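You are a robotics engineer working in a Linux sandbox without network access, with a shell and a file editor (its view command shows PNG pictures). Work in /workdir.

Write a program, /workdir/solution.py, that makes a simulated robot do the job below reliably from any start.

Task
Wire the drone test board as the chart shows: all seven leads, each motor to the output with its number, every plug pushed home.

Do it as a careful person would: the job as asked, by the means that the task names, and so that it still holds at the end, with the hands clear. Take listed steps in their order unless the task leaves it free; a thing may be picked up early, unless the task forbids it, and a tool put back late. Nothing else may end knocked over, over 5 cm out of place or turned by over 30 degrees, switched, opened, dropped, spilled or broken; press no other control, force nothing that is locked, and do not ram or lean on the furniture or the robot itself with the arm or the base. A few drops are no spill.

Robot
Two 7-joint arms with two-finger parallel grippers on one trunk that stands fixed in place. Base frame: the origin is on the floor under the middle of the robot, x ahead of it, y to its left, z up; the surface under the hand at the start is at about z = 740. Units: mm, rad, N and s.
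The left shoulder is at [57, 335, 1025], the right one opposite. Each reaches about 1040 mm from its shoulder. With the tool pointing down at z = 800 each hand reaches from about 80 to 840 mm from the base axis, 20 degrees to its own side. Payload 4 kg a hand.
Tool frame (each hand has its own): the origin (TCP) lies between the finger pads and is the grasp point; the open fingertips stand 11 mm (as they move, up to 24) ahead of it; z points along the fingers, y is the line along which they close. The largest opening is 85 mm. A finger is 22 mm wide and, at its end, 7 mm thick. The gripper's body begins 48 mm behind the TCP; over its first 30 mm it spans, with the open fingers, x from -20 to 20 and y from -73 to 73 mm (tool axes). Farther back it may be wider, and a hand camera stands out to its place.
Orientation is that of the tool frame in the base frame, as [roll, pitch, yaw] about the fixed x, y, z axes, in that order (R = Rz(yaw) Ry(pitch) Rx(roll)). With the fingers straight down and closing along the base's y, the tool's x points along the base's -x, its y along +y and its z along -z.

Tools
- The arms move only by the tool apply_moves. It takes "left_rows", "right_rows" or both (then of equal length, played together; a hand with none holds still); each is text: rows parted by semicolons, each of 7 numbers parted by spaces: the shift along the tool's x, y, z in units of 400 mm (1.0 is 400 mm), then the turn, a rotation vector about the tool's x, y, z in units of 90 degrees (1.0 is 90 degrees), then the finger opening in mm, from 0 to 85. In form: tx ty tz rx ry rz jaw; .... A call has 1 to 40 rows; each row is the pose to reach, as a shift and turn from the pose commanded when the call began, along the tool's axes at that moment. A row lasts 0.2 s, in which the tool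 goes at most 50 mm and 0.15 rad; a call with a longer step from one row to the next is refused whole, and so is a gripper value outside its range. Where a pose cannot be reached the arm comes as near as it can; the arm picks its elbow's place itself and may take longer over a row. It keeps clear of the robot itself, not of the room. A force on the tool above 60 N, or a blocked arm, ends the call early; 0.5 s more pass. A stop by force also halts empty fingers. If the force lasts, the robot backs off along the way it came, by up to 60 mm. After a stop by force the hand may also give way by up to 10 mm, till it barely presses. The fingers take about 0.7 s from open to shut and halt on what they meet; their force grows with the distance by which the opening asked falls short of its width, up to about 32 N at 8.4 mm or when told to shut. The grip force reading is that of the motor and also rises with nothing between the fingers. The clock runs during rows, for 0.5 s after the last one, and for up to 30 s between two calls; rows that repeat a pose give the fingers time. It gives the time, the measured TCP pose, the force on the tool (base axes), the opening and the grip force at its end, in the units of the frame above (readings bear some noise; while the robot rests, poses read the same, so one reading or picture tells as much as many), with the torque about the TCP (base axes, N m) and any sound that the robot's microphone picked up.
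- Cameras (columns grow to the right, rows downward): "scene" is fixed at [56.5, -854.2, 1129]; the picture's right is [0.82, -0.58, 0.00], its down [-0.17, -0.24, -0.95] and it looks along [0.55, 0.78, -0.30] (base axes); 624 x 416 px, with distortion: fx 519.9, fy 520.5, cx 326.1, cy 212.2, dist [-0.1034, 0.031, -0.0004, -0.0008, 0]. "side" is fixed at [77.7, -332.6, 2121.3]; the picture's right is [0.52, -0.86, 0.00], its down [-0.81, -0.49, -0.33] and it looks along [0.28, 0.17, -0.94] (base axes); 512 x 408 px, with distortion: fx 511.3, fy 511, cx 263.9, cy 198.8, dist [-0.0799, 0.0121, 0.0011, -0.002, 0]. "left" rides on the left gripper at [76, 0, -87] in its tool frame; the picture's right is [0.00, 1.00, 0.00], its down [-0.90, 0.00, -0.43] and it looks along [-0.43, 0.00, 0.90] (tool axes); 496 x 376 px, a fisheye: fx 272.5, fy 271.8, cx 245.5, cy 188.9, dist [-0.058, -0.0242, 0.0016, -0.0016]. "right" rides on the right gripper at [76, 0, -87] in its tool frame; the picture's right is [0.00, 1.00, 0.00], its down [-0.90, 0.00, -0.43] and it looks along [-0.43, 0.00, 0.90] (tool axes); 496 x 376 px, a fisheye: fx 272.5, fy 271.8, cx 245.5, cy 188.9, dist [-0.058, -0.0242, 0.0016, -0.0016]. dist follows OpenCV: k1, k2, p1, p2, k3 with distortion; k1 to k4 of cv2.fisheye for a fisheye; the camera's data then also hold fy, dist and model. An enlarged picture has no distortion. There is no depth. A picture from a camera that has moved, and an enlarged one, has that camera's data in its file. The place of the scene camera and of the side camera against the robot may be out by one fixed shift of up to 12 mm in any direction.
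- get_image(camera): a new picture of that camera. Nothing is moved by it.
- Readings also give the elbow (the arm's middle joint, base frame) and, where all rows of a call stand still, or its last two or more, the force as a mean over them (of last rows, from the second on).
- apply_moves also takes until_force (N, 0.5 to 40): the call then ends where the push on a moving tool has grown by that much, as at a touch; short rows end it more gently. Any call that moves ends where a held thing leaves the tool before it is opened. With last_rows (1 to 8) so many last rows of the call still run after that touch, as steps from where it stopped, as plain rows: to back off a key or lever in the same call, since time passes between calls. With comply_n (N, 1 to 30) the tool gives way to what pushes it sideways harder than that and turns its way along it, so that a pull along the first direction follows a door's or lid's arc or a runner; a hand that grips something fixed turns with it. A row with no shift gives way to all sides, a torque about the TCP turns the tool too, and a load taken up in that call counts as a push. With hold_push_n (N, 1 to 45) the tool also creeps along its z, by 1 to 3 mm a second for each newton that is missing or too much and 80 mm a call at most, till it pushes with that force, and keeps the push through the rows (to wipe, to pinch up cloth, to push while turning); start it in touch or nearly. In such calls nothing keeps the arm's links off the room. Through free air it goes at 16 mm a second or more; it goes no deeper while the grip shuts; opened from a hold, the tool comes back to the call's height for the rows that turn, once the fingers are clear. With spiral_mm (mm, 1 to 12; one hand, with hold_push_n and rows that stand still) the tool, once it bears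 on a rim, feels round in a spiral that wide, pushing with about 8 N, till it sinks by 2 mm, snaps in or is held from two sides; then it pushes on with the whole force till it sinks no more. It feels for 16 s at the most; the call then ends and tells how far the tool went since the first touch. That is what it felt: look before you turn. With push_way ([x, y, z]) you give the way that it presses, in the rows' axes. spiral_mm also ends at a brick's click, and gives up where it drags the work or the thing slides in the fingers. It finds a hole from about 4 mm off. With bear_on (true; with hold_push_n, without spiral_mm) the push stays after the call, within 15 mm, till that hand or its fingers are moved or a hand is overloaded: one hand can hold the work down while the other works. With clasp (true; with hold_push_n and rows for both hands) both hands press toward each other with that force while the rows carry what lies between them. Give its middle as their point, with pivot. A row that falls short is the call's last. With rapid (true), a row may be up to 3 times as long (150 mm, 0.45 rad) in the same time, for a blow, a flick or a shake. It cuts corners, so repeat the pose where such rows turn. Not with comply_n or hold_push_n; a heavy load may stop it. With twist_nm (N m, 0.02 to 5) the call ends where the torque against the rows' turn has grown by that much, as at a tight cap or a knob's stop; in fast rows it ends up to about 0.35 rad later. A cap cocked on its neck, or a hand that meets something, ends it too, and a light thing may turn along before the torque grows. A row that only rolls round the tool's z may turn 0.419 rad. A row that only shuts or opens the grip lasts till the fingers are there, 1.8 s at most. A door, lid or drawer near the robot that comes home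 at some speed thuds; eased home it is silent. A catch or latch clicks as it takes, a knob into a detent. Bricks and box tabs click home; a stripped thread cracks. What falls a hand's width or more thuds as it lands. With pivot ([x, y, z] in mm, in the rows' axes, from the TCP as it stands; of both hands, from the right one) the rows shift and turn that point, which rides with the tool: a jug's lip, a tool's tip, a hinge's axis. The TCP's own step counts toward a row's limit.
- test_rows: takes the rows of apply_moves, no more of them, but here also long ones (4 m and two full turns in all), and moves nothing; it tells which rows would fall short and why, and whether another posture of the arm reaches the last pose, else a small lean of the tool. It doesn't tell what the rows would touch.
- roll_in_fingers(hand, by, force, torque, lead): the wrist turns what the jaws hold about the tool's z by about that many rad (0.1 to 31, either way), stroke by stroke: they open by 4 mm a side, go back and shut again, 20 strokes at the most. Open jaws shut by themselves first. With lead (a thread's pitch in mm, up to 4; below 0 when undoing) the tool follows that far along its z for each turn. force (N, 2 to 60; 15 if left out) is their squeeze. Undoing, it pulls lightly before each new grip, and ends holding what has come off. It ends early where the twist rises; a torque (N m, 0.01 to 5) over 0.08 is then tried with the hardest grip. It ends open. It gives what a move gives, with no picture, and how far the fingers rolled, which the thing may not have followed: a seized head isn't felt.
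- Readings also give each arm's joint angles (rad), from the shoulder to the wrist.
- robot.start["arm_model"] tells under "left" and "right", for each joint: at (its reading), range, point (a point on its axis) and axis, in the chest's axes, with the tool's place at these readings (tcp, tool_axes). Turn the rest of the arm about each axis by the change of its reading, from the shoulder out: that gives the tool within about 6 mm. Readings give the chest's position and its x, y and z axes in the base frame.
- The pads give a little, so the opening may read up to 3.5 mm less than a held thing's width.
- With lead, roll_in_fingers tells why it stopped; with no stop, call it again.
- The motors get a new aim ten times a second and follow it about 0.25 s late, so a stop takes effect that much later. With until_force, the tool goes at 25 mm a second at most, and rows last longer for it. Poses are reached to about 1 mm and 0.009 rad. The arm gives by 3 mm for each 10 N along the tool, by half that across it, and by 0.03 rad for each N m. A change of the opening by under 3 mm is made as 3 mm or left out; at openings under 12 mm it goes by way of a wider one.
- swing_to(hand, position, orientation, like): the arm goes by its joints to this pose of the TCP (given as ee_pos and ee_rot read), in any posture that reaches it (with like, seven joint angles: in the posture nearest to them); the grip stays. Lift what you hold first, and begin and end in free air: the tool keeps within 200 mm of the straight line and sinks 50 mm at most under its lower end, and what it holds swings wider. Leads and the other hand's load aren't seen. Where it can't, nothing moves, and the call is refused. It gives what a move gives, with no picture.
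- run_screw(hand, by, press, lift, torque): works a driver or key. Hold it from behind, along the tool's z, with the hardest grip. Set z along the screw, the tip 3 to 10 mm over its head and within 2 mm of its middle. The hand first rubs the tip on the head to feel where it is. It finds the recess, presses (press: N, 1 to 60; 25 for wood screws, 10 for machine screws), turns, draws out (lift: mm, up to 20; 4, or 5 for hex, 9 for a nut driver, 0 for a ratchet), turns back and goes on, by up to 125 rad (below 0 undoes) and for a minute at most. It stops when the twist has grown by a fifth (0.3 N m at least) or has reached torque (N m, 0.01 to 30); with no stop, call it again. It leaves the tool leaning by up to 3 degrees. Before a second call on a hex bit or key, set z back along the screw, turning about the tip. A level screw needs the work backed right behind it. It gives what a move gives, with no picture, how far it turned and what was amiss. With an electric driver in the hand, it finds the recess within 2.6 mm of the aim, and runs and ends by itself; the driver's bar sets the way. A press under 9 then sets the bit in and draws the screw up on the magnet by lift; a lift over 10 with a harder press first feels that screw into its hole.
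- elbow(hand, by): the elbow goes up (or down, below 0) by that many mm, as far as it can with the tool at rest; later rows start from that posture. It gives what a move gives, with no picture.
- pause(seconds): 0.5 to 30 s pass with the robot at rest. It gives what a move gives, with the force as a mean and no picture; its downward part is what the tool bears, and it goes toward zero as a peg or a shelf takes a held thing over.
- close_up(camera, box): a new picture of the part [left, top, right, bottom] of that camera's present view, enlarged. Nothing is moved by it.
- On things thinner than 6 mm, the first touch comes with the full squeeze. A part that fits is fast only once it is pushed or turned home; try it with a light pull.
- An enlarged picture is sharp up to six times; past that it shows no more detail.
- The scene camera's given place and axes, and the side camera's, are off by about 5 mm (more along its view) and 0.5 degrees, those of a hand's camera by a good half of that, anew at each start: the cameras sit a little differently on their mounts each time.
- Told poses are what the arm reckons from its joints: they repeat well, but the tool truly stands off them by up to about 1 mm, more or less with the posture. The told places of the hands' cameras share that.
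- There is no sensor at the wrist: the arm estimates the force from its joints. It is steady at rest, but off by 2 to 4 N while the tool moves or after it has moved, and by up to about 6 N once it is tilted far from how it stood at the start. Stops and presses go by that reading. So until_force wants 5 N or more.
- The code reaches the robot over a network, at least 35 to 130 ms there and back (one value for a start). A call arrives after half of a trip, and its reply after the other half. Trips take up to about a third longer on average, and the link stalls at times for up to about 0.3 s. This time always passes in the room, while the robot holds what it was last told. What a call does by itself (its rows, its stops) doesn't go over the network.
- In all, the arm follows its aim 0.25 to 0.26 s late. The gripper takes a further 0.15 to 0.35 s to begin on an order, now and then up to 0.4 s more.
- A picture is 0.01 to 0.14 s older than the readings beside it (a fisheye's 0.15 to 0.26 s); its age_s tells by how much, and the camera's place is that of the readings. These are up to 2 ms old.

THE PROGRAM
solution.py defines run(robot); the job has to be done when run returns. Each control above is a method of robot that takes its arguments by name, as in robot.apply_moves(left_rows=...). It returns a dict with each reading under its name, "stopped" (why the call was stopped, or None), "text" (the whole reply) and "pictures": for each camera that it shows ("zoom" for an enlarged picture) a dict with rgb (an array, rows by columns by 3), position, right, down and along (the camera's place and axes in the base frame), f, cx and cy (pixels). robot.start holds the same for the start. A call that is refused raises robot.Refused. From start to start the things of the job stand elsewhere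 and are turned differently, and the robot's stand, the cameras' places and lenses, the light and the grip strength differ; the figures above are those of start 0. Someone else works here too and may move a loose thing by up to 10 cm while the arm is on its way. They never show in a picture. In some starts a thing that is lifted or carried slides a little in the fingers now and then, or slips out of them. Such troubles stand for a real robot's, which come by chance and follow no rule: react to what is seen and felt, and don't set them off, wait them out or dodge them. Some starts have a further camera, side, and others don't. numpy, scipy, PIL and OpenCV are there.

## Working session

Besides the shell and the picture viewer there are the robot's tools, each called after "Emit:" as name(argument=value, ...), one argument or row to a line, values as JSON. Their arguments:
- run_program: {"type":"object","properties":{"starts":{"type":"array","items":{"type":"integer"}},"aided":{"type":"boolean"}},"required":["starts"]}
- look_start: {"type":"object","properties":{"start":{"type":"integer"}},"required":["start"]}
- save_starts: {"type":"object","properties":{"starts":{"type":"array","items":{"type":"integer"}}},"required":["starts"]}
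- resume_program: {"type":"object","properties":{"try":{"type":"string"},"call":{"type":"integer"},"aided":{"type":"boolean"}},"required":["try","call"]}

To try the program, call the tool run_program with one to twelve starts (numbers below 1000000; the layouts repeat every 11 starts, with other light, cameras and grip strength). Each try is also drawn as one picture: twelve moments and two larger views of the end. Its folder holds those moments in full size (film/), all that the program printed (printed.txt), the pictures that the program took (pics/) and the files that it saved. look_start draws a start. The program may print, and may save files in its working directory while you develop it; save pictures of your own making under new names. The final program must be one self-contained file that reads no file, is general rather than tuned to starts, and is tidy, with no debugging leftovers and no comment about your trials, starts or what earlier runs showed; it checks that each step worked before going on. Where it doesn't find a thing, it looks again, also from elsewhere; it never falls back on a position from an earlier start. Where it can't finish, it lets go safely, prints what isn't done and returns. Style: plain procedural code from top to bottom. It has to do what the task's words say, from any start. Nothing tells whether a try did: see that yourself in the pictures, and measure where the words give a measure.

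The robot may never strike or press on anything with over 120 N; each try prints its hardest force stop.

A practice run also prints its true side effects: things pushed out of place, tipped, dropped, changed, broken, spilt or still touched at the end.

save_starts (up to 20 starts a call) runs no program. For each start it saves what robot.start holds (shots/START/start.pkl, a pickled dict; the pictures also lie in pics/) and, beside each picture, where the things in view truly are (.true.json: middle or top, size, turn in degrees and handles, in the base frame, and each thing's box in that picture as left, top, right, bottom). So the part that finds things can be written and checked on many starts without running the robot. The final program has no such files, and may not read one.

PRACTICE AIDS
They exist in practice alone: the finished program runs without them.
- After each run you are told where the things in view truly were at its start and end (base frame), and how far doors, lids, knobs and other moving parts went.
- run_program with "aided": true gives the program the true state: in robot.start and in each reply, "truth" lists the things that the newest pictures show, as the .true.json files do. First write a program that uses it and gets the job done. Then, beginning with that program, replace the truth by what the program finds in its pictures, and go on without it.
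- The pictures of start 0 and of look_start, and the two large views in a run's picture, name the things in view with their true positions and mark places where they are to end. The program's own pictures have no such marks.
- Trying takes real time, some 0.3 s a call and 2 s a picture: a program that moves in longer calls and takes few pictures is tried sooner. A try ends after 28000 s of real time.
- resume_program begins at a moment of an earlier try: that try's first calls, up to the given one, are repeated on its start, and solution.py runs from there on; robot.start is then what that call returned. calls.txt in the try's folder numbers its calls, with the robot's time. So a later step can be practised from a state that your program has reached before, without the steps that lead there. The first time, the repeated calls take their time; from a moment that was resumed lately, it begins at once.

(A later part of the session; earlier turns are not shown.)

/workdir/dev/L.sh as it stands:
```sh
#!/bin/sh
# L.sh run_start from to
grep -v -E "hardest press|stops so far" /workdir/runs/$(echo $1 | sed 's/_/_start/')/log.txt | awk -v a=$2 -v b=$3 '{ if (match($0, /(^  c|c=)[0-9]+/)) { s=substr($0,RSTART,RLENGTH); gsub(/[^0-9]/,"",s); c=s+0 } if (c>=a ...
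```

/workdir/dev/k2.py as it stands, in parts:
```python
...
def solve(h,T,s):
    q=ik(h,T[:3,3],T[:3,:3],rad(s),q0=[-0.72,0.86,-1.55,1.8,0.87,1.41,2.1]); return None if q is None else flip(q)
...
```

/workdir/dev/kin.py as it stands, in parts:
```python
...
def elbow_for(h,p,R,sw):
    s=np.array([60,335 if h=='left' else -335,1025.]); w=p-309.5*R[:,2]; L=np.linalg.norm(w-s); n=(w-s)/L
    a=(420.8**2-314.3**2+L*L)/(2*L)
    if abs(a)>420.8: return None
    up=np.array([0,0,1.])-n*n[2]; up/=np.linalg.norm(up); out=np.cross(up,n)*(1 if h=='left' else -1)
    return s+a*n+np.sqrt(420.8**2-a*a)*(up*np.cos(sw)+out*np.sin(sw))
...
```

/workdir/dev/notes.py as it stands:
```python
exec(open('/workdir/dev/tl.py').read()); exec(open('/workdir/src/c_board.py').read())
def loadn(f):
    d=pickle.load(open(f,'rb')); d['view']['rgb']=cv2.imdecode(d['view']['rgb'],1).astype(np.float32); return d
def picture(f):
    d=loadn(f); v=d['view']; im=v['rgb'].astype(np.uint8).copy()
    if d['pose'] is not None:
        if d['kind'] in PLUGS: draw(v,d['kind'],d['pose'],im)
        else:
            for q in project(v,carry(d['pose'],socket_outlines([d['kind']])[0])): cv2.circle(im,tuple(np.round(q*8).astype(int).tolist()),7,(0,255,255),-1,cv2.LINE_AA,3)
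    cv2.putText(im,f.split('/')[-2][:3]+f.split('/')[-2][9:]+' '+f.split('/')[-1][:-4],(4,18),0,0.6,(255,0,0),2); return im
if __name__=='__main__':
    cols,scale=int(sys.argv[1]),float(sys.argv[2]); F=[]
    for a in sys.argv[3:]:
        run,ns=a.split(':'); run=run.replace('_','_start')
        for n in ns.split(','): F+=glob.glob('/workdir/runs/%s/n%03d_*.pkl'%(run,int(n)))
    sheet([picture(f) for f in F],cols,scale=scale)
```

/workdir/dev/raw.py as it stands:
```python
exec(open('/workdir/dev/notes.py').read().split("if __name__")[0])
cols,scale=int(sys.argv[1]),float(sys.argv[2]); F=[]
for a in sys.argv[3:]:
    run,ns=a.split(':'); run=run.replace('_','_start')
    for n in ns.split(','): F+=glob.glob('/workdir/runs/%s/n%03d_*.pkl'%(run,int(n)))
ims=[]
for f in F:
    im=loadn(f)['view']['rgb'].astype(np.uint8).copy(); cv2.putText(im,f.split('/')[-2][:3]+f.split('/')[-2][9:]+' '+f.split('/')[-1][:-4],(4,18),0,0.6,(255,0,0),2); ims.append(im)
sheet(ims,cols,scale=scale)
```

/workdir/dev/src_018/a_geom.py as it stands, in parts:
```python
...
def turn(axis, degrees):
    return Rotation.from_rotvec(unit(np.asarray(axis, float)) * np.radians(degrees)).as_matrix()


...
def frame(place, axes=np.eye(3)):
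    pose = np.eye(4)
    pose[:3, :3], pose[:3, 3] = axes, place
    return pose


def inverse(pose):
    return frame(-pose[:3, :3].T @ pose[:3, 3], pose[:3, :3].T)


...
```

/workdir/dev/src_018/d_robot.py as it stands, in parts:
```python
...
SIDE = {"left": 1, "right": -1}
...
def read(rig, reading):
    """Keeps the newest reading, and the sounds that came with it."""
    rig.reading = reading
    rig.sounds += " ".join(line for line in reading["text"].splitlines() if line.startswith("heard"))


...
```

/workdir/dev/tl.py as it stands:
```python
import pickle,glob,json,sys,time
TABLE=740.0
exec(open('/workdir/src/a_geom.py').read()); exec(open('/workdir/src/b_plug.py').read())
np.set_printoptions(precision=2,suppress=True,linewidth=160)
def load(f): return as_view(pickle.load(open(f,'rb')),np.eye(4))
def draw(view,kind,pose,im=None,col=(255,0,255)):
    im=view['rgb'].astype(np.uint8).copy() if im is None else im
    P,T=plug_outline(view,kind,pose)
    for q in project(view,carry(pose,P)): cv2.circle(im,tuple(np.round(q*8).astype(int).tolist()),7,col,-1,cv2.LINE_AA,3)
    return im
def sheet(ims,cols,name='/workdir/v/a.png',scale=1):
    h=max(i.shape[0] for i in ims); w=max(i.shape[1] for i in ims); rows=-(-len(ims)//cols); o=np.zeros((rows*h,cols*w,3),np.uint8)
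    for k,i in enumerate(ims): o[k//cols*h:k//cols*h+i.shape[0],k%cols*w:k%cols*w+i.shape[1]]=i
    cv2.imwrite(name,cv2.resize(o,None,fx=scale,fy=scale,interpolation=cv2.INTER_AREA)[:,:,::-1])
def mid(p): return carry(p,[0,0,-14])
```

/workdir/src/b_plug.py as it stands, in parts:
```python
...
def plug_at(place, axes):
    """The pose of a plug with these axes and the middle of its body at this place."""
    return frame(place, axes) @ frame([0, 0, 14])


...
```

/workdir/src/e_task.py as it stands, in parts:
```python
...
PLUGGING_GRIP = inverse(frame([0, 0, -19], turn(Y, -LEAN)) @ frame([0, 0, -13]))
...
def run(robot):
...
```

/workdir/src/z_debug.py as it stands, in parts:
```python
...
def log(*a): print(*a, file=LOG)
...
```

View /workdir/start0/pics/000_side.png

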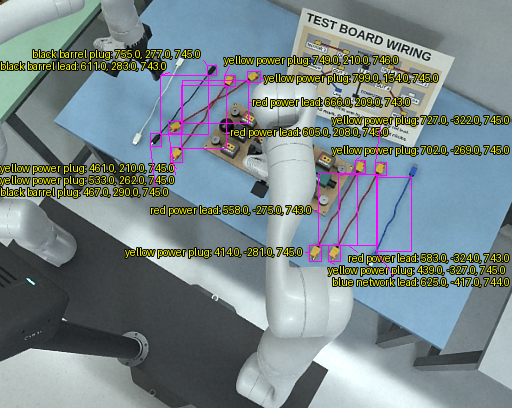

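```bash
cd /workdir; dev/L.sh 020_6 886 899 150 | grep -v "^n\|push\|eased"; echo; dev/L.sh 020_9 372 408 150 | grep -v "^n\|push\|eased"; echo; dev/L.sh 020_10 636 660 150 | grep -v "^n\|push\|eased"
```

```text
 c886 t=1728.7 l [544.8 78. 812.3] q=[2. -1.2 -1.6 -1.9] sw=78 w=20.8
 c887 t=1729.8 l [544.6 77.9 812.2] q=[2. -1.2 -1.6 -1.9] sw=78 w=20.8
 c888 t=1730.8 l [544.4 78.1 811.2] q=[2. -1.2 -1.6 -1.9] sw=78 w=20.8
 c889 t=1731.8 l [544.5 78.3 806.8] q=[2. -1.2 -1.6 -1.9] sw=78 w=20.8
 >> heard: snap
 c890 t=1732.8 l [544.4 78.1 806.8] q=[2. -1.2 -1.6 -1.9] sw=78 w=20.8
 c891 t=1734.1 l [544.4 78.2 806.7] q=[2. -1.2 -1.6 -1.9] sw=78 w=34.8
 c892 t=1735.9 l [474.9 79.8 966. ] q=[2. -1.6 -1.7 -1.9] sw=75 w=34.8
 c893 t=1738.2 l [505.8 310.1 965.7] q=[1.6 -2. -1.7 -1. ] sw=82 w=34.8
t=1738.2 c=893 seated MOTOR 2 
 c894 t=1739.6 elbow 'right', 'by': -66.32598612889386} r [504.8 -310.3 964.9] q=[1.7 -1. 1.7 -2.2] sw=-78 w=34.8
 c895 t=1741.0 l [505.2 309.6 964.6] q=[1.6 -2. -1.7 -1. ] sw=81 w=85.2 | r [504.8 -310.2 965.1] q=[1.7 -1. 1.7 -2.2] sw=-78 w=85.2
 c898 t=1743.8 l [414.3 383.7 965.4] q=[1.9 -2.1 -1.7 -1. ] sw=85 w=35.2 | r [505.6 -309.4 965. ] q=[1.7 -1. 1.7 -2.2] sw=-78 w=85.2
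 c899 t=1745.8 l [415.3 382.4 845.1] q=[2.1 -1.9 -1.6 -1.1] sw=85 w=35.2

 c372 t=703.1 l [547.2 -50.4 860.7] q=[1.6 -1.5 -1.4 -1.9] sw=59 w=12.8
 c373 t=704.6 elbow 'left', 'by': -86.93757844863997} l [547.1 -50.2 860.6] q=[1.6 -1.3 -1.7 -1.8] sw=80 w=12.8
 c374 t=706.4 l [547. -49.7 826.5] q=[1.6 -1.2 -1.6 -1.8] sw=80 w=12.8
 c376 t=708.2 l [546.2 -49.4 817.6] q=[1.6 -1.2 -1.6 -1.9] sw=81 w=12.8
t=708.2 c=376 above tip=[-0.38 -0.17 2.32]
 c377 t=709.2 l [545.9 -49.3 815.8] q=[1.6 -1.2 -1.6 -1.9] sw=80 w=12.8
 >> the left tool went since the first touch: [-5.1, 1.8, -5.8]
 >> stopped in row 3 (left hand): it sank and bears again, or is held from two sides; the commanded pose is now the measured one
t=719.5 c=378 spiral tip=[-3.47 -0.26 -4.78] force=[4.8 1.7 1.5]
 c379 t=720.5 l [541.5 -48.3 810.2] q=[1.7 -1.2 -1.6 -1.9] sw=78 w=12.8
 c380 t=721.5 l [542. -49. 810.] q=[1.7 -1.2 -1.6 -1.9] sw=78 w=12.8
 c381 t=722.5 l [542.7 -49.3 806.5] q=[1.7 -1.2 -1.6 -1.9] sw=78 w=12.8
 >> heard: snap
 c382 t=723.5 l [542.9 -49.3 806.6] q=[1.7 -1.2 -1.6 -1.9] sw=78 w=12.8
 c383 t=724.8 l [542.7 -49.2 806.5] q=[1.7 -1.2 -1.6 -1.9] sw=78 w=26.9
 c384 t=726.4 l [486.6 -48.3 929.7] q=[1.7 -1.4 -1.7 -1.9] sw=76 w=26.9
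 >> left hand out of reach, approached as far as the arm can: row 5 (row 5: the arm would meet the other arm; short by 24.0 mm and 0.0 rad)
t=726.4 c=384 TROUBLE the left hand ended 39 mm and 0 degrees short of its goal grip={'left': None, 'right': None} stuck=0
 c385 t=728.0 pause {'seconds': 1} 
 c386 t=729.1 l [486.6 -48.2 929.3] q=[1.7 -1.4 -1.7 -1.9] sw=76 w=34.9
 c387 t=729.9 l [486.6 -48.2 929.3] q=[1.7 -1.4 -1.7 -1.9] sw=76 w=34.9
 >> left hand out of reach, approached as far as the arm can: row 1 (row 1: the arm would meet the other arm; short by 12.0 mm and 0.0 rad)
 c388 t=731.5 pause {'seconds': 1} 
 c389 t=732.4 l [486.6 -48.2 929.3] q=[1.7 -1.4 -1.7 -1.9] sw=76 w=34.9
 >> left hand out of reach, approached as far as the arm can: row 1 (row 1: the arm would meet the other arm; short by 12.0 mm and 0.0 rad)
 c390 t=733.5 l [486.6 -48.2 929.3] q=[1.7 -1.4 -1.7 -1.9] sw=76 w=59.5
 c391 t=734.8 r [505.9 -309.8 964.6] q=[1.7 -0.9 1.5 -2.3] sw=-63 w=59.5
 c392 t=735.6 elbow 'right', 'by': -56.95277071090691} r [505.9 -309.8 964.6] q=[1.7 -0.9 1.5 -2.3] sw=-63 w=59.5
 >> right hand out of reach, approached as far as the arm can: row 1
 c393 t=738.7 l [504.5 310.6 966. ] q=[1.6 -2. -1.7 -1. ] sw=82 w=85.1 | r [504.9 -310. 964.7] q=[1.7 -0.9 1.5 -2.3] sw=-63 w=85.1
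 c396 t=741.5 l [421.1 203.5 964.5] q=[1.8 -2.2 -1.6 -1.4] sw=74 w=35.2 | r [504.9 -310.2 964.6] q=[1.7 -0.9 1.5 -2.4] sw=-63 w=85.1
 c397 t=743.5 l [420. 203.1 845. ] q=[2. -1.9 -1.4 -1.5] sw=75 w=35.2
 c399 t=745.6 l [421.6 204.2 780.5] q=[2. -1.8 -1.3 -1.5] sw=74 w=32.0
 c400 t=747.3 {'until_force': 8} l [421.6 203.6 765.4] q=[2. -1.8 -1.3 -1.6] sw=74 w=32.0
 c401 t=748.7 l [421.6 203.6 765.4] q=[2. -1.8 -1.3 -1.6] sw=74 w=21.1
 c402 t=751.7 l [490.2 201.8 1090.6] q=[1.3 -2.3 -1.8 -1. ] sw=68 w=21.1
 c403 t=755.1 l [451. 390.6 1089.4] q=[1.5 -2.3 -1.8 0.9] sw=69 w=20.8
 c404 t=759.1 l [443.3 70.5 1084.5] q=[1.3 -2.4 -1.7 0.4] sw=56 w=20.8 | r [445.9 -97.5 944.8] q=[1.9 -1.1 1.3 -0.9] sw=-32 w=85.1
 c405 t=765.7 pause {'seconds': 6.0} 
t=765.7 c=408 TROUBLE the right wrist has turned over grip={'left': 'flat', 'right': None} stuck=0

 c636 t=1215.1 r [543.7 -178. 811. ] q=[2.1 -1.2 -1.5 -1.9] sw=74 w=21.3
 c637 t=1216.0 r [543.6 -177.9 810.1] q=[2.1 -1.2 -1.5 -1.9] sw=74 w=21.3
 c638 t=1217.0 r [543.5 -178.1 806.2] q=[2.1 -1.2 -1.5 -1.9] sw=74 w=20.9
 >> heard: snap
 c639 t=1218.0 r [543.4 -178.2 806.2] q=[2.2 -1.2 -1.4 -1.9] sw=74 w=20.9
 c640 t=1219.6 r [543.3 -178.2 806.2] q=[2.2 -1.2 -1.4 -1.9] sw=73 w=35.0
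 c641 t=1221.4 r [475. -179.1 961.8] q=[2.2 -1.6 -1.5 -1.8] sw=71 w=35.0
 c642 t=1223.3 r [505.2 -310.6 965. ] q=[1.6 -2. -1.7 -1. ] sw=82 w=35.0
t=1223.3 c=642 seated MOTOR 4 
 c643 t=1225.2 l [505.2 310. 964.6] q=[1.6 -2.1 -1.7 -1. ] sw=81 w=85.1 | r [505.5 -309.5 963.9] q=[1.6 -2. -1.7 -1. ] sw=82 w=84.7
 c646 t=1228.4 l [504.9 309.6 965. ] q=[1.6 -2.1 -1.7 -1. ] sw=81 w=85.1 | r [594.4 -517. 965.6] q=[1.1 -2. -1.8 -0.3] sw=80 w=35.3
 c647 t=1230.4 r [594.5 -516.7 846.3] q=[1.3 -1.8 -1.6 -0.4] sw=80 w=35.3
 c649 t=1232.4 l [505. 309.7 966. ] q=[1.6 -2.1 -1.7 -1. ] sw=81 w=85.1 | r [594.5 -516.9 965.9] q=[1.1 -2. -1.8 -0.3] sw=80 w=35.3
 c650 t=1235.6 l [439.3 140.6 964.8] q=[1.7 -2.1 -1.6 -1.4] sw=73 w=85.1 | r [439.9 -140.5 967.6] q=[1.7 -2.2 -1.5 -1.3] sw=66 w=85.1
 c653 t=1239.0 l [679.5 79.8 965.4] q=[0.5 -1.9 -1.8 -0.7] sw=79 w=35.7 | r [505.6 -310.4 964.9] q=[1.6 -2.1 -1.6 -0.9] sw=73 w=85.1
 c654 t=1240.9 l [711.1 68.6 846.1] q=[0.5 -1.8 -1.7 -0.7] sw=79 w=35.7
 c656 t=1243.4 l [669.8 79. 908. ] q=[0.5 -1.9 -1.8 -0.7] sw=78 w=35.7 | r [505.9 -310.3 965.4] q=[1.6 -2.1 -1.6 -0.9] sw=73 w=85.1
 >> stopped in row 5 (left hand): the arm was blocked; the commanded pose is now the measured one
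t=1243.4 c=656 TROUBLE stopped in row 5 (left hand): the arm was blocked; the commanded pose is now the measured one grip={'left': None, 'right': None
 c657 t=1245.0 pause {'seconds': 1} 
 c658 t=1246.9 l [637.7 90.7 912.3] q=[0.4 -1.9 -2. -0.7] sw=78 w=36.1
 >> stopped in row 4 (left hand): the arm was blocked; the commanded pose is now the measured one
t=1246.9 c=658 TROUBLE stopped in row 4 (left hand): the arm was blocked; the commanded pose is now the measured one grip={'left': None, 'right': None
 c659 t=1248.5 pause {'seconds': 1} 
 c660 t=1249.8 l [612.4 103.6 995.1] q=[0.5 -2. -2.1 -0.7] sw=78 w=35.7
```

```bash
cd /workdir; cat > dev/flips.py <<'E'
import re,sys,glob
for f in sys.argv[1:]:
    last={}; prev={}
    for l in open(f):
        if not l.startswith("  c"): continue
        for m in re.finditer(r"\b([lr]) \[([^\]]*)\] q=\[([^\]]*)\] sw=(-?\d+)",l):
            h=m[1]; q=[float(v) for v in m[3].split()]; s=q[2]>0
            cur="%s %s %s q=%s sw=%s"%(l.split()[0],l.split()[2],[round(float(v)) for v in m[2].split()],q,m[4])
            if h in last and s and not last[h]: print(f.split('/')[1],h,"\n   ",prev[h][-2],"\n   ",prev[h][-1],"\n   ",cur)
            last[h]=s; prev[h]=(prev.get(h,[""])+[cur])[-2:]
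E
python3 dev/flips.py runs/020_start*/log.txt runs/018_start*/log.txt runs/019*/log.txt
```

```text
020_start10 r 
    c524 apply [503, 53, 1068] q=[2.3, 0.2, -0.7, 0.1] sw=124 
    c534 elbow [503, 54, 1066] q=[2.3, 0.6, -0.9, -0.7] sw=90 
    c535 apply [466, -48, 1101] q=[1.5, -0.2, 1.1, -2.0] sw=22
020_start10 r 
    c1244 apply [504, 50, 1075] q=[2.3, 0.2, -0.7, 0.1] sw=124 
    c1248 elbow [505, 50, 1074] q=[2.2, 0.7, -0.9, -0.6] sw=91 
    c1249 apply [465, -47, 1101] q=[1.5, -0.2, 1.1, -2.0] sw=21
020_start10 l 
    c1610 apply [503, -53, 1069] q=[2.3, -0.1, -0.8, 0.4] sw=118 
    c1617 elbow [503, -53, 1069] q=[2.3, 0.3, -0.8, -0.2] sw=92 
    c1618 apply [465, 48, 1102] q=[1.5, -0.4, 1.2, -1.9] sw=14
020_start10 r 
    c2215 apply [711, -573, 768] q=[1.9, 0.3, -0.8, -0.9] sw=-43 
    c2216 apply [665, -551, 990] q=[2.0, 0.7, -0.4, -1.0] sw=-28 
    c2217 apply [506, -310, 965] q=[1.6, -0.6, 1.3, -2.6] sw=-41
020_start6 r 
    c120 apply [505, 50, 1075] q=[2.2, 0.4, -0.7, -0.2] sw=120 
    c124 elbow [505, 50, 1075] q=[2.2, 0.7, -1.0, -0.8] sw=90 
    c125 apply [467, -49, 1102] q=[1.5, -0.2, 1.1, -2.0] sw=24
020_start6 r 
    c839 apply [502, 53, 1072] q=[2.3, 0.1, -0.8, -0.3] sw=56 
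    c842 apply [502, 53, 1072] q=[2.3, 0.1, -0.7, -0.3] sw=56 
    c862 apply [503, -87, 981] q=[2.0, -0.7, 0.6, -3.1] sw=-44
020_start6 r 
    c1144 apply [502, 55, 1075] q=[2.3, 0.1, -0.7, 0.3] sw=126 
    c1148 elbow [503, 53, 1076] q=[2.3, 0.6, -0.9, -0.6] sw=91 
    c1149 apply [465, -47, 1101] q=[1.5, -0.2, 1.1, -2.0] sw=20
020_start7 l 
    c1089 apply [713, 473, 766] q=[1.9, 0.0, -0.7, -0.8] sw=-36 
    c1090 apply [666, 452, 990] q=[2.0, 0.2, -0.3, -0.6] sw=-26 
    c1091 apply [505, 311, 965] q=[1.6, -0.8, 1.5, -2.4] sw=-59
020_start8 r 
    c391 apply [503, 54, 1065] q=[2.3, 0.2, -0.7, 0.1] sw=123 
    c401 elbow [503, 54, 1065] q=[2.3, 0.6, -0.9, -0.6] sw=90 
    c402 apply [465, -47, 1101] q=[1.5, -0.2, 1.1, -2.0] sw=21
020_start8 r 
    c548 apply [505, 51, 1074] q=[2.2, 0.4, -0.7, -0.2] sw=119 
    c552 elbow [505, 51, 1074] q=[2.2, 0.7, -1.0, -0.8] sw=90 
    c553 apply [466, -48, 1100] q=[1.5, -0.2, 1.1, -2.0] sw=24
020_start8 l 
    c701 apply [389, 70, 901] q=[2.5, -1.2, -1.5, -1.5] sw=92 
    c703 apply [379, 79, 919] q=[2.5, -1.1, -0.8, -1.8] sw=47 
    c705 apply [350, 106, 990] q=[2.5, -0.8, 0.1, -2.1] sw=5
020_start9 r 
    c339 apply [503, 54, 1071] q=[2.3, -0.1, -0.8, -0.0] sw=66 
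    c342 apply [503, 54, 1072] q=[2.3, -0.1, -0.8, -0.0] sw=67 
    c357 apply [504, -88, 980] q=[2.0, -0.7, 0.6, -3.1] sw=-43
020_start9 r 
    c689 apply [504, 55, 1071] q=[2.3, 0.0, -0.7, -0.3] sw=56 
    c692 apply [502, 53, 1071] q=[2.3, 0.1, -0.8, -0.3] sw=57 
    c707 apply [504, -88, 980] q=[2.0, -0.7, 0.6, -3.0] sw=-44
019_start4 l 
    c3 apply [445, 98, 944] q=[1.9, -2.3, -1.0, 0.4] sw=73 
    c8 apply [410, 16, 917] q=[2.1, -2.2, -0.3, -0.4] sw=30 
    c10 apply [434, -8, 846] q=[2.2, -2.0, 0.5, 0.5] sw=22
```

```bash
cd /workdir; cat dev/k4.py; python3 - <<'E'
import pickle,numpy as np
d=pickle.load(open('/workdir/shots/0/start.pkl','rb'))
for k in ('range','at'): print(k,np.round(d['arm_model']['right'][k],2).tolist())
import json,glob
print(json.dumps([t for t in json.load(open(glob.glob('/workdir/shots/0/pics/*side.true.json')[0])) if 'plug' in t['name']][:2]) if isinstance(json.load(open(glob.glob('/workdir/shots/0/pics/*side.true.json')[0])),list) else 'dict')
E
```

```text
exec(open('/workdir/dev/k2.py').read().split("if __name__=='__main__':\n  print")[0])
h='left'
def show2(w,tilt,yaw=90,reach=75,high=248):
    way=turn(Z,-SIDE[h]*w)@X; axes=turn(np.cross(Z,way),tilt)@turn(Z,SIDE[h]*yaw)@DOWN@turn(Y,180)
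    return plug_at(hanging_place(rig,OTHER[h])+reach*way+high*Z,axes)@inverse(PLUGGING_GRIP)
g=grasp_pose(plug_at(hanging_place(rig,h),facing(h)))
def path(a,b,s,n=7):
    Q=[solve(h,between(a,b,t),s) for t in np.linspace(0,1,n)]
    if any(q is None for q in Q): return '--'
    Q=np.unwrap(np.array(Q),axis=0)
    return 'min %.2f end %s'%(min(-Q[:,5]),Q[-1][3:])
if __name__=='__main__':
  for w in (0,30,60,90):
    for tilt in (60,80,100,120):
      T=show2(w,tilt)
      print(w,tilt,'z',T[:3,2],'x',T[:3,0],' | '.join(path(g,T,s) for s in (40,65,90,115)))
range [[-3.05, 3.05], [-2.2, 2.2], [-3.05, 3.05], [0.03, 2.53], [-3.05, 3.05], [-2.04, 2.04], [-3.05, 3.05]]
at [0.05, 0.3, -0.56, 1.39, 0.16, 1.49, 2.54]
dict
```

```bash
cd /workdir; cat dev/k2.py | head -30; cat > dev/k11.py <<'E'
exec(open('/workdir/dev/k2.py').read().split("if __name__=='__main__':\n  print")[0])
h='left'
def show(tilt,yaw,z):
    # continue the roll-over about the lateral axis
    off=78*np.sin(np.radians(tilt))**1.3; high=240+75*(1-np.sin(np.radians(tilt)))+ (0)
    way=turn(Z,-SIDE[h]*28)@X; axes=turn(np.cross(Z,way),tilt)@turn(Z,SIDE[h]*85)
    P=frame([445,-30,z],turn(Z,-SIDE[h]*yaw))@plug_at(off*way+high*Z,axes)
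    return P@inverse(PLUGGING_GRIP)
def info(T,s):
    q=solve(h,T,s)
    if q is None: return '--'
    e=elbow_for(h,T[:3,3],T[:3,:3],np.radians(s)); w=T[:3,3]-309.5*T[:3,2]
    return '%s ez%d'%(np.round(q[[1,3,4,5,6]],1),e[2])
for z in (830,930):
 for tilt in (85,50,20):
  for yaw in (-40,0,40,70):
    T=show(tilt,yaw,z); w=T[:3,3]-309.5*T[:3,2]
    print(z,tilt,yaw,'w',np.round(w).astype(int),' | '.join(info(T,s) for s in (30,60,90)))
E
python3 dev/k11.py | sed -E 's/ +/ /g; s/\[ /[/g'
```

```text
exec(open('/workdir/dev/kin.py').read().split("if __name__")[0]); kunit=None
for f in 'a_geom b_plug c_board d_robot e_task'.split(): exec(open('/workdir/src/%s.py'%f).read())
np.set_printoptions(precision=1,suppress=True,linewidth=200)
print(np.array(AM['left']['range']).T)
rig=SimpleNamespace(table=740.,held={'left':'flat','right':'flat'},kind='red',board=frame([605,-50,776]))
def solve(h,T,s):
    q=ik(h,T[:3,3],T[:3,:3],rad(s),q0=[-0.72,0.86,-1.55,1.8,0.87,1.41,2.1]); return None if q is None else flip(q)
def show(name,h,T):
    print('%-10s %s'%(name,h[0]),' | '.join('%d %s'%(s,(lambda q:'--' if q is None else np.array2string(q[[0,1,2,3,4,5,6]]))(solve(h,T,s))) for s in (45,65,85)))
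def swivel(h,q):
    p,R,P,A=fk(h,q); s=np.array([60,335 if h=='left' else -335,1025.]); w=p-309.5*R[:,2]; n=unit(w-s); up=unit(Z-n*n[2]); out=np.cross(up,n)*(1 if h=='left' else -1); e=P[3]-s
    return np.degrees(np.arctan2(e@out,e@up))
if __name__=='__main__':
  print('like swivel',swivel('left',ELBOW_OUT),swivel('right',ELBOW_OUT))
  for h in HANDS:
    rig.held[h]='flat'; show('rest',h,rest_pose(h)); show('showflat',h,showing_pose(rig,h))
    e=plug_at(hanging_place(rig,h),facing(h))
    show('watch',h,grasp_pose(e,85)); show('second',h,grasp_pose(spun(e,SIDE[h]*28),72)); show('grasp',h,grasp_pose(e)); show('grasp-30',h,grasp_pose(spun(e,-SIDE[h]*30)))
    rig.held[h]=PLUGGING_GRIP; show('show2',h,showing_pose(rig,h))
    for x,z,d in ((460,170,90),(475,200,45),(510,210,0)): show('sbs%d'%d,h,grasp_pose(frame([x,SIDE[h]*88,740+z],turn(Z,-SIDE[h]*d)@DOWN)))
    for n in (('OUT 1','MOTOR 3','USB','MOTOR 2') if h=='left' else ('OUT 3','MOTOR 1','LAN','MOTOR 4')): show(n,h,over(rig,h,socket_pose(rig.board,n),0))
    show('wait',h,over(rig,h,shifted(socket_pose(rig.board,'LAN' if h=='left' else 'USB'),[-25,SIDE[h]*170,0]),60))
[[-3.1 -2.2 -3.1 0. -3.1 -2. -3.1]
 [3.1 2.2 3.1 2.5 3.1 2. 3.1]]
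830 85 -40 w [211 81 1113] [0.6 2.3 -0.8 -1.5 -0.6] ez1364 | [1. 2.3 -0.7 -1.9 -0.2] ez1254 | [1.4 2.3 -0.4 -2.2 0.3] ez1104
830 85 0 w [337 205 1113] [0.7 2.3 0.4 -0.9 -0.9] ez1362 | [1. 2.3 -0. -0.8 -0.2] ez1252 | [1.4 2.3 -0.4 -0.9 0.5] ez1102
830 85 40 w [514 220 1113] [0.8 1.7 1.9 -1. -2. ] ez1316 | [1.1 1.7 2.4 -0.6 -2.3] ez1217 | [1.4 1.7 -2.8 -0.5 3.1] ez1083
830 85 70 w [629 152 1113] [1. 1.2 2.3 -1.5 -2.3] ez1254 | [1.2 1.2 2.7 -1.3 -2.5] ez1179 | [1.5 1.2 -3.1 -1.2 -2.9] ez1078
830 50 -40 w [216 82 960] [1.1 2.3 -0.3 -2.3 -0.4] ez1229 | [1.4 2.3 0.3 -2.4 0.3] ez1117 | [1.7 2.3 0.7 -2.1 0.9] ez964
830 50 0 w [341 203 960] [1.1 2.3 0.8 -1.7 -0.4] ez1231 | [1.4 2.3 0.9 -1.3 -0.1] ez1119 | [1.7 2.3 0.8 -0.9 0.3] ez966
830 50 40 w [516 215 960] [1.1 1.8 1.6 -1.5 -1.2] ez1215 | [1.4 1.7 1.9 -1. -1.3] ez1116 | [1.7 1.7 2.4 -0.6 -1.6] ez981
830 50 70 w [629 147 960] [1.2 1.2 1.9 -1.8 -1.7] ez1163 | [1.4 1.2 2.3 -1.5 -1.9] ez1088 | [1.7 1.2 2.8 -1.3 -2.2] ez985
830 20 -40 w [277 95 880] [1.3 2.2 0.6 -2.5 0.3] ez1150 | [1.5 2.2 1. -2.2 0.8] ez1047 | [1.9 2.2 1.2 -1.7 1.1] ez907
830 20 0 w [396 174 880] [1.3 2. 1.2 -2. -0.1] ez1157 | [1.5 2. 1.4 -1.5 -0. ] ez1055 | [1.8 2. 1.6 -1. 0. ] ez917
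830 20 40 w [539 157 880] [1.3 1.5 1.6 -1.9 -0.9] ez1140 | [1.5 1.5 1.9 -1.5 -1. ] ez1052 | [1.8 1.5 2.3 -1.2 -1.2] ez932
830 20 70 w [620 85 880] [1.4 1.1 1.7 -2.2 -1.5] ez1095 | [1.6 1.1 2.1 -1.9 -1.6] ez1029 | [1.8 1.1 2.5 -1.6 -1.8] ez938
930 85 -40 w [211 81 1213] [0.5 2.2 -1. -1.3 -0.3] ez1403 | [0.8 2.2 -0.9 -1.8 0. ] ez1308 | [1.2 2.2 -0.6 -2.1 0.4] ez1178
930 85 0 w [337 205 1213] [0.5 2.1 0.4 -0.5 -1.1] ez1401 | [0.9 2.1 -0.4 -0.5 -0. ] ez1306 | [1.2 2.1 -0.8 -0.8 0.7] ez1175
930 85 40 w [514 220 1213] [0.7 1.6 2. -1. -2.3] ez1357 | [1. 1.6 2.5 -0.6 -2.6] ez1268 | [1.3 1.6 -2.8 -0.6 2.9] ez1147
930 85 70 w [629 152 1213] [0.9 1.1 2.2 -1.6 -2.5] ez1293 | [1.1 1.1 2.7 -1.4 -2.7] ez1227 | [1.3 1.1 -3.1 -1.3 -3. ] ez1137
930 50 -40 w [216 82 1060] [0.8 2.3 -0.4 -2.1 -0.3] ez1327 | [1.1 2.3 -0. -2.2 0.3] ez1213 | [1.5 2.3 0.4 -2.1 1. ] ez1057
930 50 0 w [341 203 1060] [0.8 2.3 0.7 -1.5 -0.6] ez1325 | [1.1 2.3 0.6 -1.2 -0.2] ez1211 | [1.5 2.3 0.4 -0.9 0.4] ez1056
930 50 40 w [516 215 1060] [0.9 1.8 1.5 -1.4 -1.4] ez1285 | [1.2 1.8 1.8 -1. -1.5] ez1185 | [1.5 1.8 2.3 -0.6 -1.8] ez1048
930 50 70 w [629 147 1060] [1.1 1.2 1.8 -1.8 -1.9] ez1226 | [1.3 1.2 2.2 -1.5 -2.1] ez1150 | [1.5 1.2 2.7 -1.2 -2.3] ez1046
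930 20 -40 w [277 95 980] [1. 2.3 0.4 -2.4 0.3] ez1253 | [1.3 2.3 0.8 -2.1 0.8] ez1140 | [1.7 2.3 1. -1.7 1.2] ez986
930 20 0 w [396 174 980] [1. 2.1 1.1 -1.9 -0.3] ez1250 | [1.3 2.1 1.2 -1.4 -0.1] ez1140 | [1.7 2.1 1.3 -1. 0.1] ez990
930 20 40 w [539 157 980] [1.1 1.6 1.5 -1.9 -1.1] ez1218 | [1.3 1.6 1.8 -1.5 -1.1] ez1124 | [1.7 1.6 2.2 -1.1 -1.3] ez996
930 20 70 w [620 85 980] [1.2 1.2 1.6 -2.1 -1.6] ez1169 | [1.4 1.2 2. -1.8 -1.7] ez1097 | [1.6 1.2 2.4 -1.5 -1.9] ez998
```

```bash
cd /workdir; python3 - <<'E'
import re,glob,subprocess
sel=[]
for s in (6,7,8,9,10):
    L=[l for l in open('runs/020_start%d/log.txt'%s) if l.startswith('n') or 'TROUBLE' in l]
    ns=[int(L[i-1][1:4]) for i,l in enumerate(L) if 'made out' in l and 'stuck=0' in l and L[i-1].startswith('n')]
    print(s,ns); sel.append('020_%d:%s'%(s,','.join(map(str,ns[:6]))))
subprocess.run(['python3','dev/notes.py','6','0.48']+sel)
E
```

```text
6 [52, 77, 187, 233]
7 [40, 69, 101, 251, 264, 362]
8 [82, 130, 155, 329, 340, 359, 376, 395]
9 [93]
10 [105, 144, 172, 181]
```

View /workdir/v/a.png

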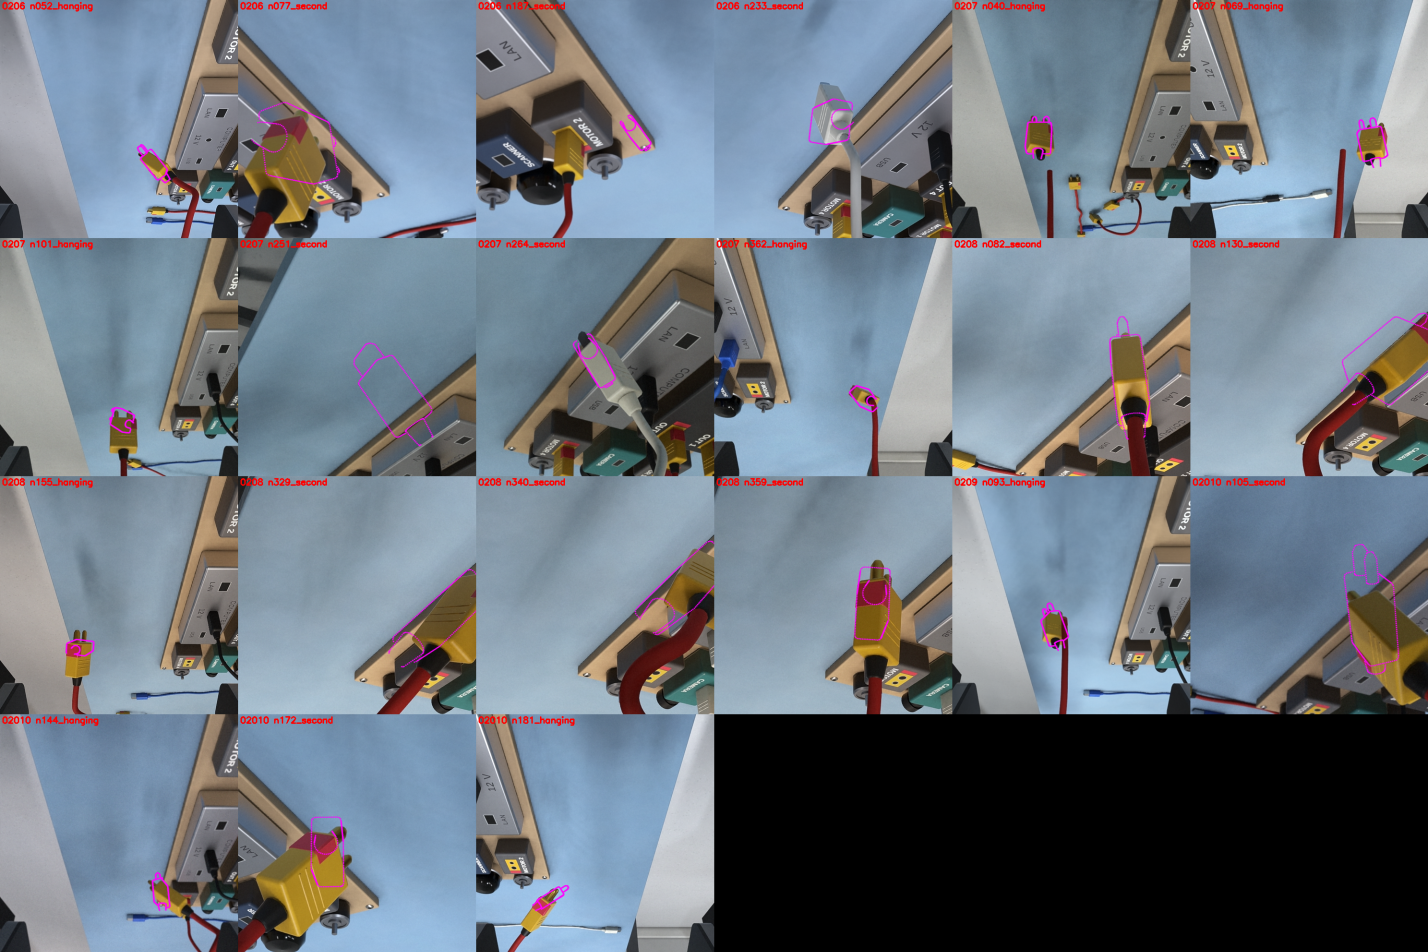

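```bash
cd /workdir; python3 dev/raw.py 5 0.55 020_6:186,188,190 020_7:250,252,253,254 020_8:194,195,196; dev/L.sh 020_6 949 960 170; grep -E "^n19[3-9]|^n20[0-3]" runs/020_start8/log.txt | cut -c1-220 | head -8; ls runs/020_start6 | grep -v "^n" ; ls runs/020_start6/pics | wc -l
```

```text
 c949 t=1844.2 r [495.8 31.7 1052. ] q=[2.3 -0.6 -0.8 0.2] sw=77 w=39.6
 c950 t=1845.6 r [495.8 31.7 1052.1] q=[2.3 -0.6 -0.8 0.2] sw=77 w=0.0
t=1845.6 c=950 TROUBLE injected: the held thing left the tool grip={'left': 'good', 'right': 'good'} stuck=0
 c951 t=1847.2 pause {'seconds': 1} 
 c952 t=1848.4 r [495.8 31.7 1052. ] q=[2.3 -0.6 -0.8 0.2] sw=77 w=34.8
 c953 t=1849.9 r [462.6 -14.9 1068.9] q=[2.4 -0.6 -0.8 0.2] sw=78 w=34.8
 c954 t=1855.1 r [504.3 -310.1 965.1] q=[1.6 -2.1 -1.7 -1. ] sw=77 w=34.8
 c955 t=1859.1 l [464.6 47.3 1100.2] q=[1.5 -2.3 -1.4 0.3] sw=86 w=16.8
 c956 t=1863.5 l [503. -53.8 1071.7] q=[2.3 -0.3 -0.9 0.4] sw=84 w=17.2 | r [445. -97.5 943.8] q=[1.9 -1.9 -1.4 0.1] sw=106 w=85.2
 c957 t=1870.2 pause {'seconds': 6.0} 
n186 t=1870.2 c=960 hanging white at [501. 18. 830.3] axis [0. 0.77 -0.64] yaw 90 swing=0.0 score=0.25
n193 t=1839.1 c=937 survey None found=[]
n194 t=1839.1 c=938 survey None found=[(0.44, 522.0, -409.0), (0.36, 730.0, -543.0), (0.3, 500.0, -523.0), (0.21, 680.0, -152.0), (0.17, 682.0, -62.0), (0.17, 728.0, -573.0)]
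n195 t=1844.1 c=941 lying red at [ 503.4 -520.7  748.4] axis [-0.67  0.69 -0.29] yaw -46 TRUE [ 0.5 -0.5 -1.1] tilt 72/73 merits=[1.18 1.18 1.17 0.38 0.46 0.43] edge=False band=0.77
n196 t=1850.2 c=945 lying red at [ 730.6 -539.6  746.1] axis [ 0.79 -0.55  0.26] yaw -215 TRUE [6.7 2.4 0.3] tilt 103/75 merits=[0.85 0.88 0.87 0.56 0.37 0.44] edge=False band=1.06
n197 t=1854.8 c=948 survey None found=[]
n198 t=1854.8 c=949 survey None found=[(0.28, 732.0, -539.0), (0.15, 528.0, -401.0)]
n199 t=1859.6 c=952 lying red at [ 503.3 -520.5  748.5] axis [-0.67  0.69 -0.29] yaw -46 TRUE [ 0.4 -0.6 -1.3] tilt 72/73 merits=[1.18 1.2  1.2  0.4  0.45 0.5 ] edge=False band=0.75
n200 t=1885.5 c=963 hanging red at [410.  -33.  829.7] axis [ 0.18 -0.74 -0.64] yaw -85 swing=0.0 score=0.24
calls.txt
film
film.png
log.txt
pics
printed.txt
solution.py
742
```

View /workdir/v/a.png

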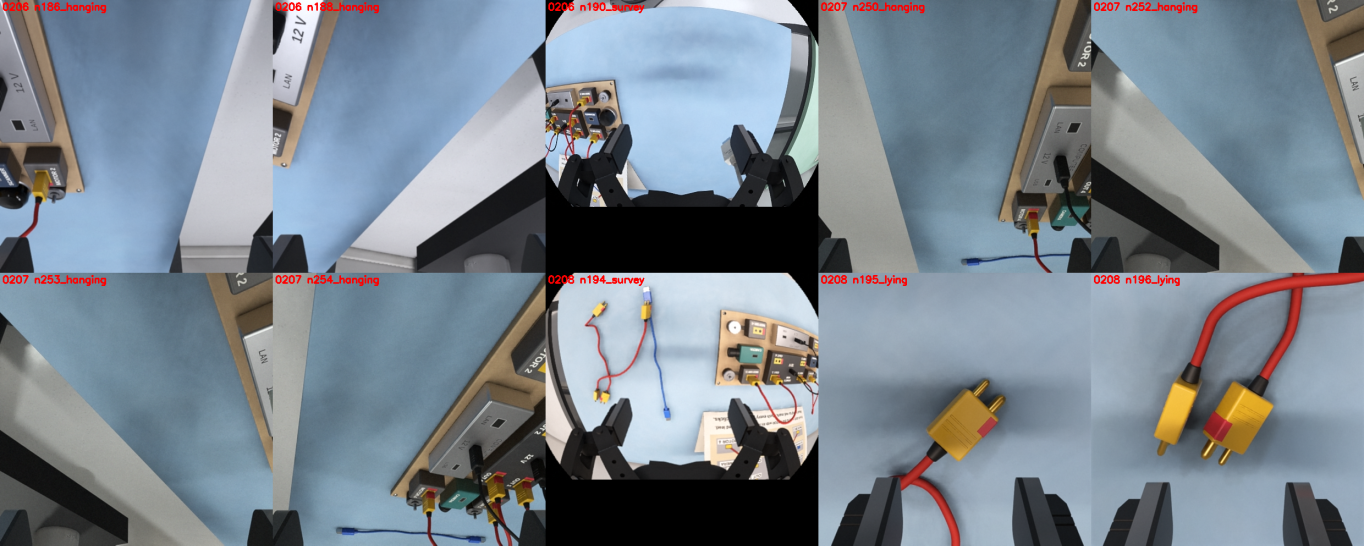

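```bash
cd /workdir; ls runs/020_start6/film runs/020_start7/film | tr '\n' ' '; ls runs/020_start6/pics | awk -F_ '$1>=940 && $1<=990' | tr '\n' ' ' | cut -c1-600; dev/L.sh 020_6 935 948 150
```

```text
runs/020_start6/film: 00_0s.png 01_61s.png 02_143s.png 03_228s.png 04_360s.png 05_559s.png 06_859s.png 07_1070s.png 08_1320s.png 09_1624s.png 10_2105s.png 11_2587s.png  runs/020_start7/film: 00_0s.png 01_114s.png 02_318s.png 03_622s.png 04_1065s.png 05_1618s.png 06_2448s.png 07_3169s.png 08_3902s.png 09_4554s.png 10_5611s.png 11_6720s.png 945_zoom.json 945_zoom.png 959_left.json 959_left.png 960_right.json 960_right.png 963_zoom.json 963_zoom.png 971_zoom.json 971_zoom.png 972_zoom.json 972_zoom.png 973_zoom.json 973_zoom.png 980_zoom.json 980_zoom.png 981_zoom.json 981_zoom.png 982_zoom.json 982_zoom.png 986_zoom.json 986_zoom.png 989_zoom.json 989_zoom.png 
n182 t=1825.7 c=936 hanging white at [445. 39. 830.3] axis [0. 0. -1.] yaw 30 swing=0.0 score=0.65
 c937 t=1828.3 elbow 'left', 'by': -69.48217518063586} l [445.4 97.9 944.3] q=[1.9 -2.1 -1.1 0.3] sw=86 w=85.2
 c938 t=1830.5 l [420.8 85.3 919. ] q=[2.2 -1.9 -0.6 -0.6] sw=54 w=85.2
n183 t=1830.5 c=939 second white at [444.9 39.1 829.9] axis [-0.03 -0.06 -1. ] yaw -120 share=0.92 band=0.02
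t=1830.5 c=939 pose away=-29.64 ahead=3.66 aside=0.05
 c940 t=1832.9 elbow 'left', 'by': -152.62517916038757} l [420.9 84.6 918.3] q=[2.2 -1.7 -1.1 -0.7] sw=85 w=85.2
 c941 t=1834.7 l [442.8 79.9 904.7] q=[1.9 -1.9 -1.3 0.1] sw=101 w=60.0
 c942 t=1836.0 elbow 'left', 'by': 60.746810261654026} l [443. 79.9 904.8] q=[1.9 -2. -1.1 0.2] sw=90 w=60.0
 c943 t=1838.2 l [464.3 73.5 889.4] q=[1.6 -2.1 -1.4 0.9] sw=100 w=60.0
n184 t=1838.2 c=944 closer white at [444.8 38.8 829.7] axis [-0.03 -0.05 -1. ] yaw -119 share=0.94
 c945 t=1840.2 l [449.1 45.4 845.4] q=[1.6 -2.1 -1.3 0.8] sw=98 w=60.0
 c946 t=1842.0 l [449.2 45.5 845.5] q=[1.6 -2.1 -1.3 0.8] sw=98 w=16.8
n185 t=1842.0 c=947 held white at [446. 37.5 829.8] axis [-0.03 -0.06 -1. ] yaw -120 share=0.74 moved=[-0.1 0.7 0.5 -0.5 -0. -0. ] grip=[-0.1 0.7 0.6 
FAULT in plug_first white {'left': 'good', 'right': 'good'}
INJECT right 0
 c948 t=1843.4 l [450.3 53. 859.4] q=[1.7 -2. -1.3 0.7] sw=98 w=16.8 | r [495.8 31.8 1051.9] q=[2.3 -0.6 -0.9 0.2] sw=77 w=39.6
```

```bash
cd /workdir; python3 dev/raw.py 4 0.7 020_7:39,40,68,69; grep -E "^n03[5-9]|^n04[0-4]|^n06[6-9]|^n07[0-2]" runs/020_start7/log.txt | cut -c1-170; cat runs/020_start7/printed.txt | tail -3
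```

```text
n035 t=328.2 c=183 hanging red at [434.    6.  829.5] axis [ 0.  0. -1.] yaw -90 TRUE [-2.  -9.  -7.5] tilt 11/0 swing=44.84 score=0.54
n036 t=338.0 c=187 hanging red at [430.   57.  829.5] axis [ 0.  0. -1.] yaw -90 TRUE [-12.    5.   -2.5] tilt 2/0 swing=44.84 score=0.43
n037 t=347.8 c=191 hanging red at [417.   12.  829.5] axis [ 0.  0. -1.] yaw -90 swing=47.75 score=0.41
n038 t=357.6 c=195 hanging red at [434.    6.  829.5] axis [ 0.  0. -1.] yaw -90 TRUE [ -2.  -10.   -7.5] tilt 11/0 swing=43.15 score=0.55
n039 t=367.4 c=199 hanging red at [432.   56.  829.5] axis [ 0.  0. -1.] yaw -90 TRUE [-12.    3.   -2.5] tilt 2/0 swing=44.84 score=0.41
n040 t=377.2 c=203 hanging red at [417.   18.  829.5] axis [ 0.  0. -1.] yaw -90 swing=57.61 score=0.42
n041 t=396.3 c=211 hanging red at [420.   -4.  829.5] axis [ 0.  0. -1.] yaw -118 swing=48.64 score=0.29
n042 t=406.1 c=215 hanging red at [434.   42.  829.5] axis [ 0.  0. -1.] yaw -118 swing=48.58 score=0.27
n043 t=415.9 c=219 hanging red at [419.   48.  829.5] axis [ 0.  0. -1.] yaw -118 swing=43.24 score=0.19
n044 t=425.7 c=223 hanging red at [420.   -4.  829.5] axis [ 0.  0. -1.] yaw -118 swing=47.78 score=0.25
n066 t=670.5 c=329 hanging red at [392.  -10.  829.5] axis [ 0.18 -0.38 -0.91] yaw -268 swing=46.58 score=0.24
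n067 t=680.3 c=333 hanging red at [438.  -36.  829.5] axis [ 0.  0. -1.] yaw 90 TRUE [ 0.  10.  -2.5] tilt 5/0 swing=52.19 score=0.41
n068 t=690.1 c=337 hanging red at [449.  -40.  829.5] axis [ 0.  0. -1.] yaw 90 TRUE [  7.  -10.   -1.5] tilt 6/0 swing=50.87 score=0.41
n069 t=699.9 c=341 hanging red at [391.   -9.  829.5] axis [ 0.18 -0.38 -0.91] yaw -268 swing=47.16 score=0.23
n070 t=718.9 c=349 hanging red at [424.  -31.  829.5] axis [ 0.51 -0.57 -0.64] yaw -194 TRUE [1.8 6.6 0.7] tilt 5/50 swing=0.0 score=0.3
n071 t=722.4 c=351 second red at [424.7 -33.9 833.2] axis [-0.08  0.02 -1.  ] yaw -242 TRUE [ 2.9  1.2 -0.8] tilt 5/4 share=0.88 band=1.76
n072 t=726.5 c=354 closer red at [425.1 -34.1 833.5] axis [-0.07  0.02 -1.  ] yaw -242 TRUE [ 3.   0.5 -0.6] tilt 4/4 share=0.92
OUT 2 to MOTOR 2: the hanging plug does not come to hang straight
OUT 2 to MOTOR 2: the hanging plug does not come to hang straight
Not done: OUT 2 to MOTOR 2
```

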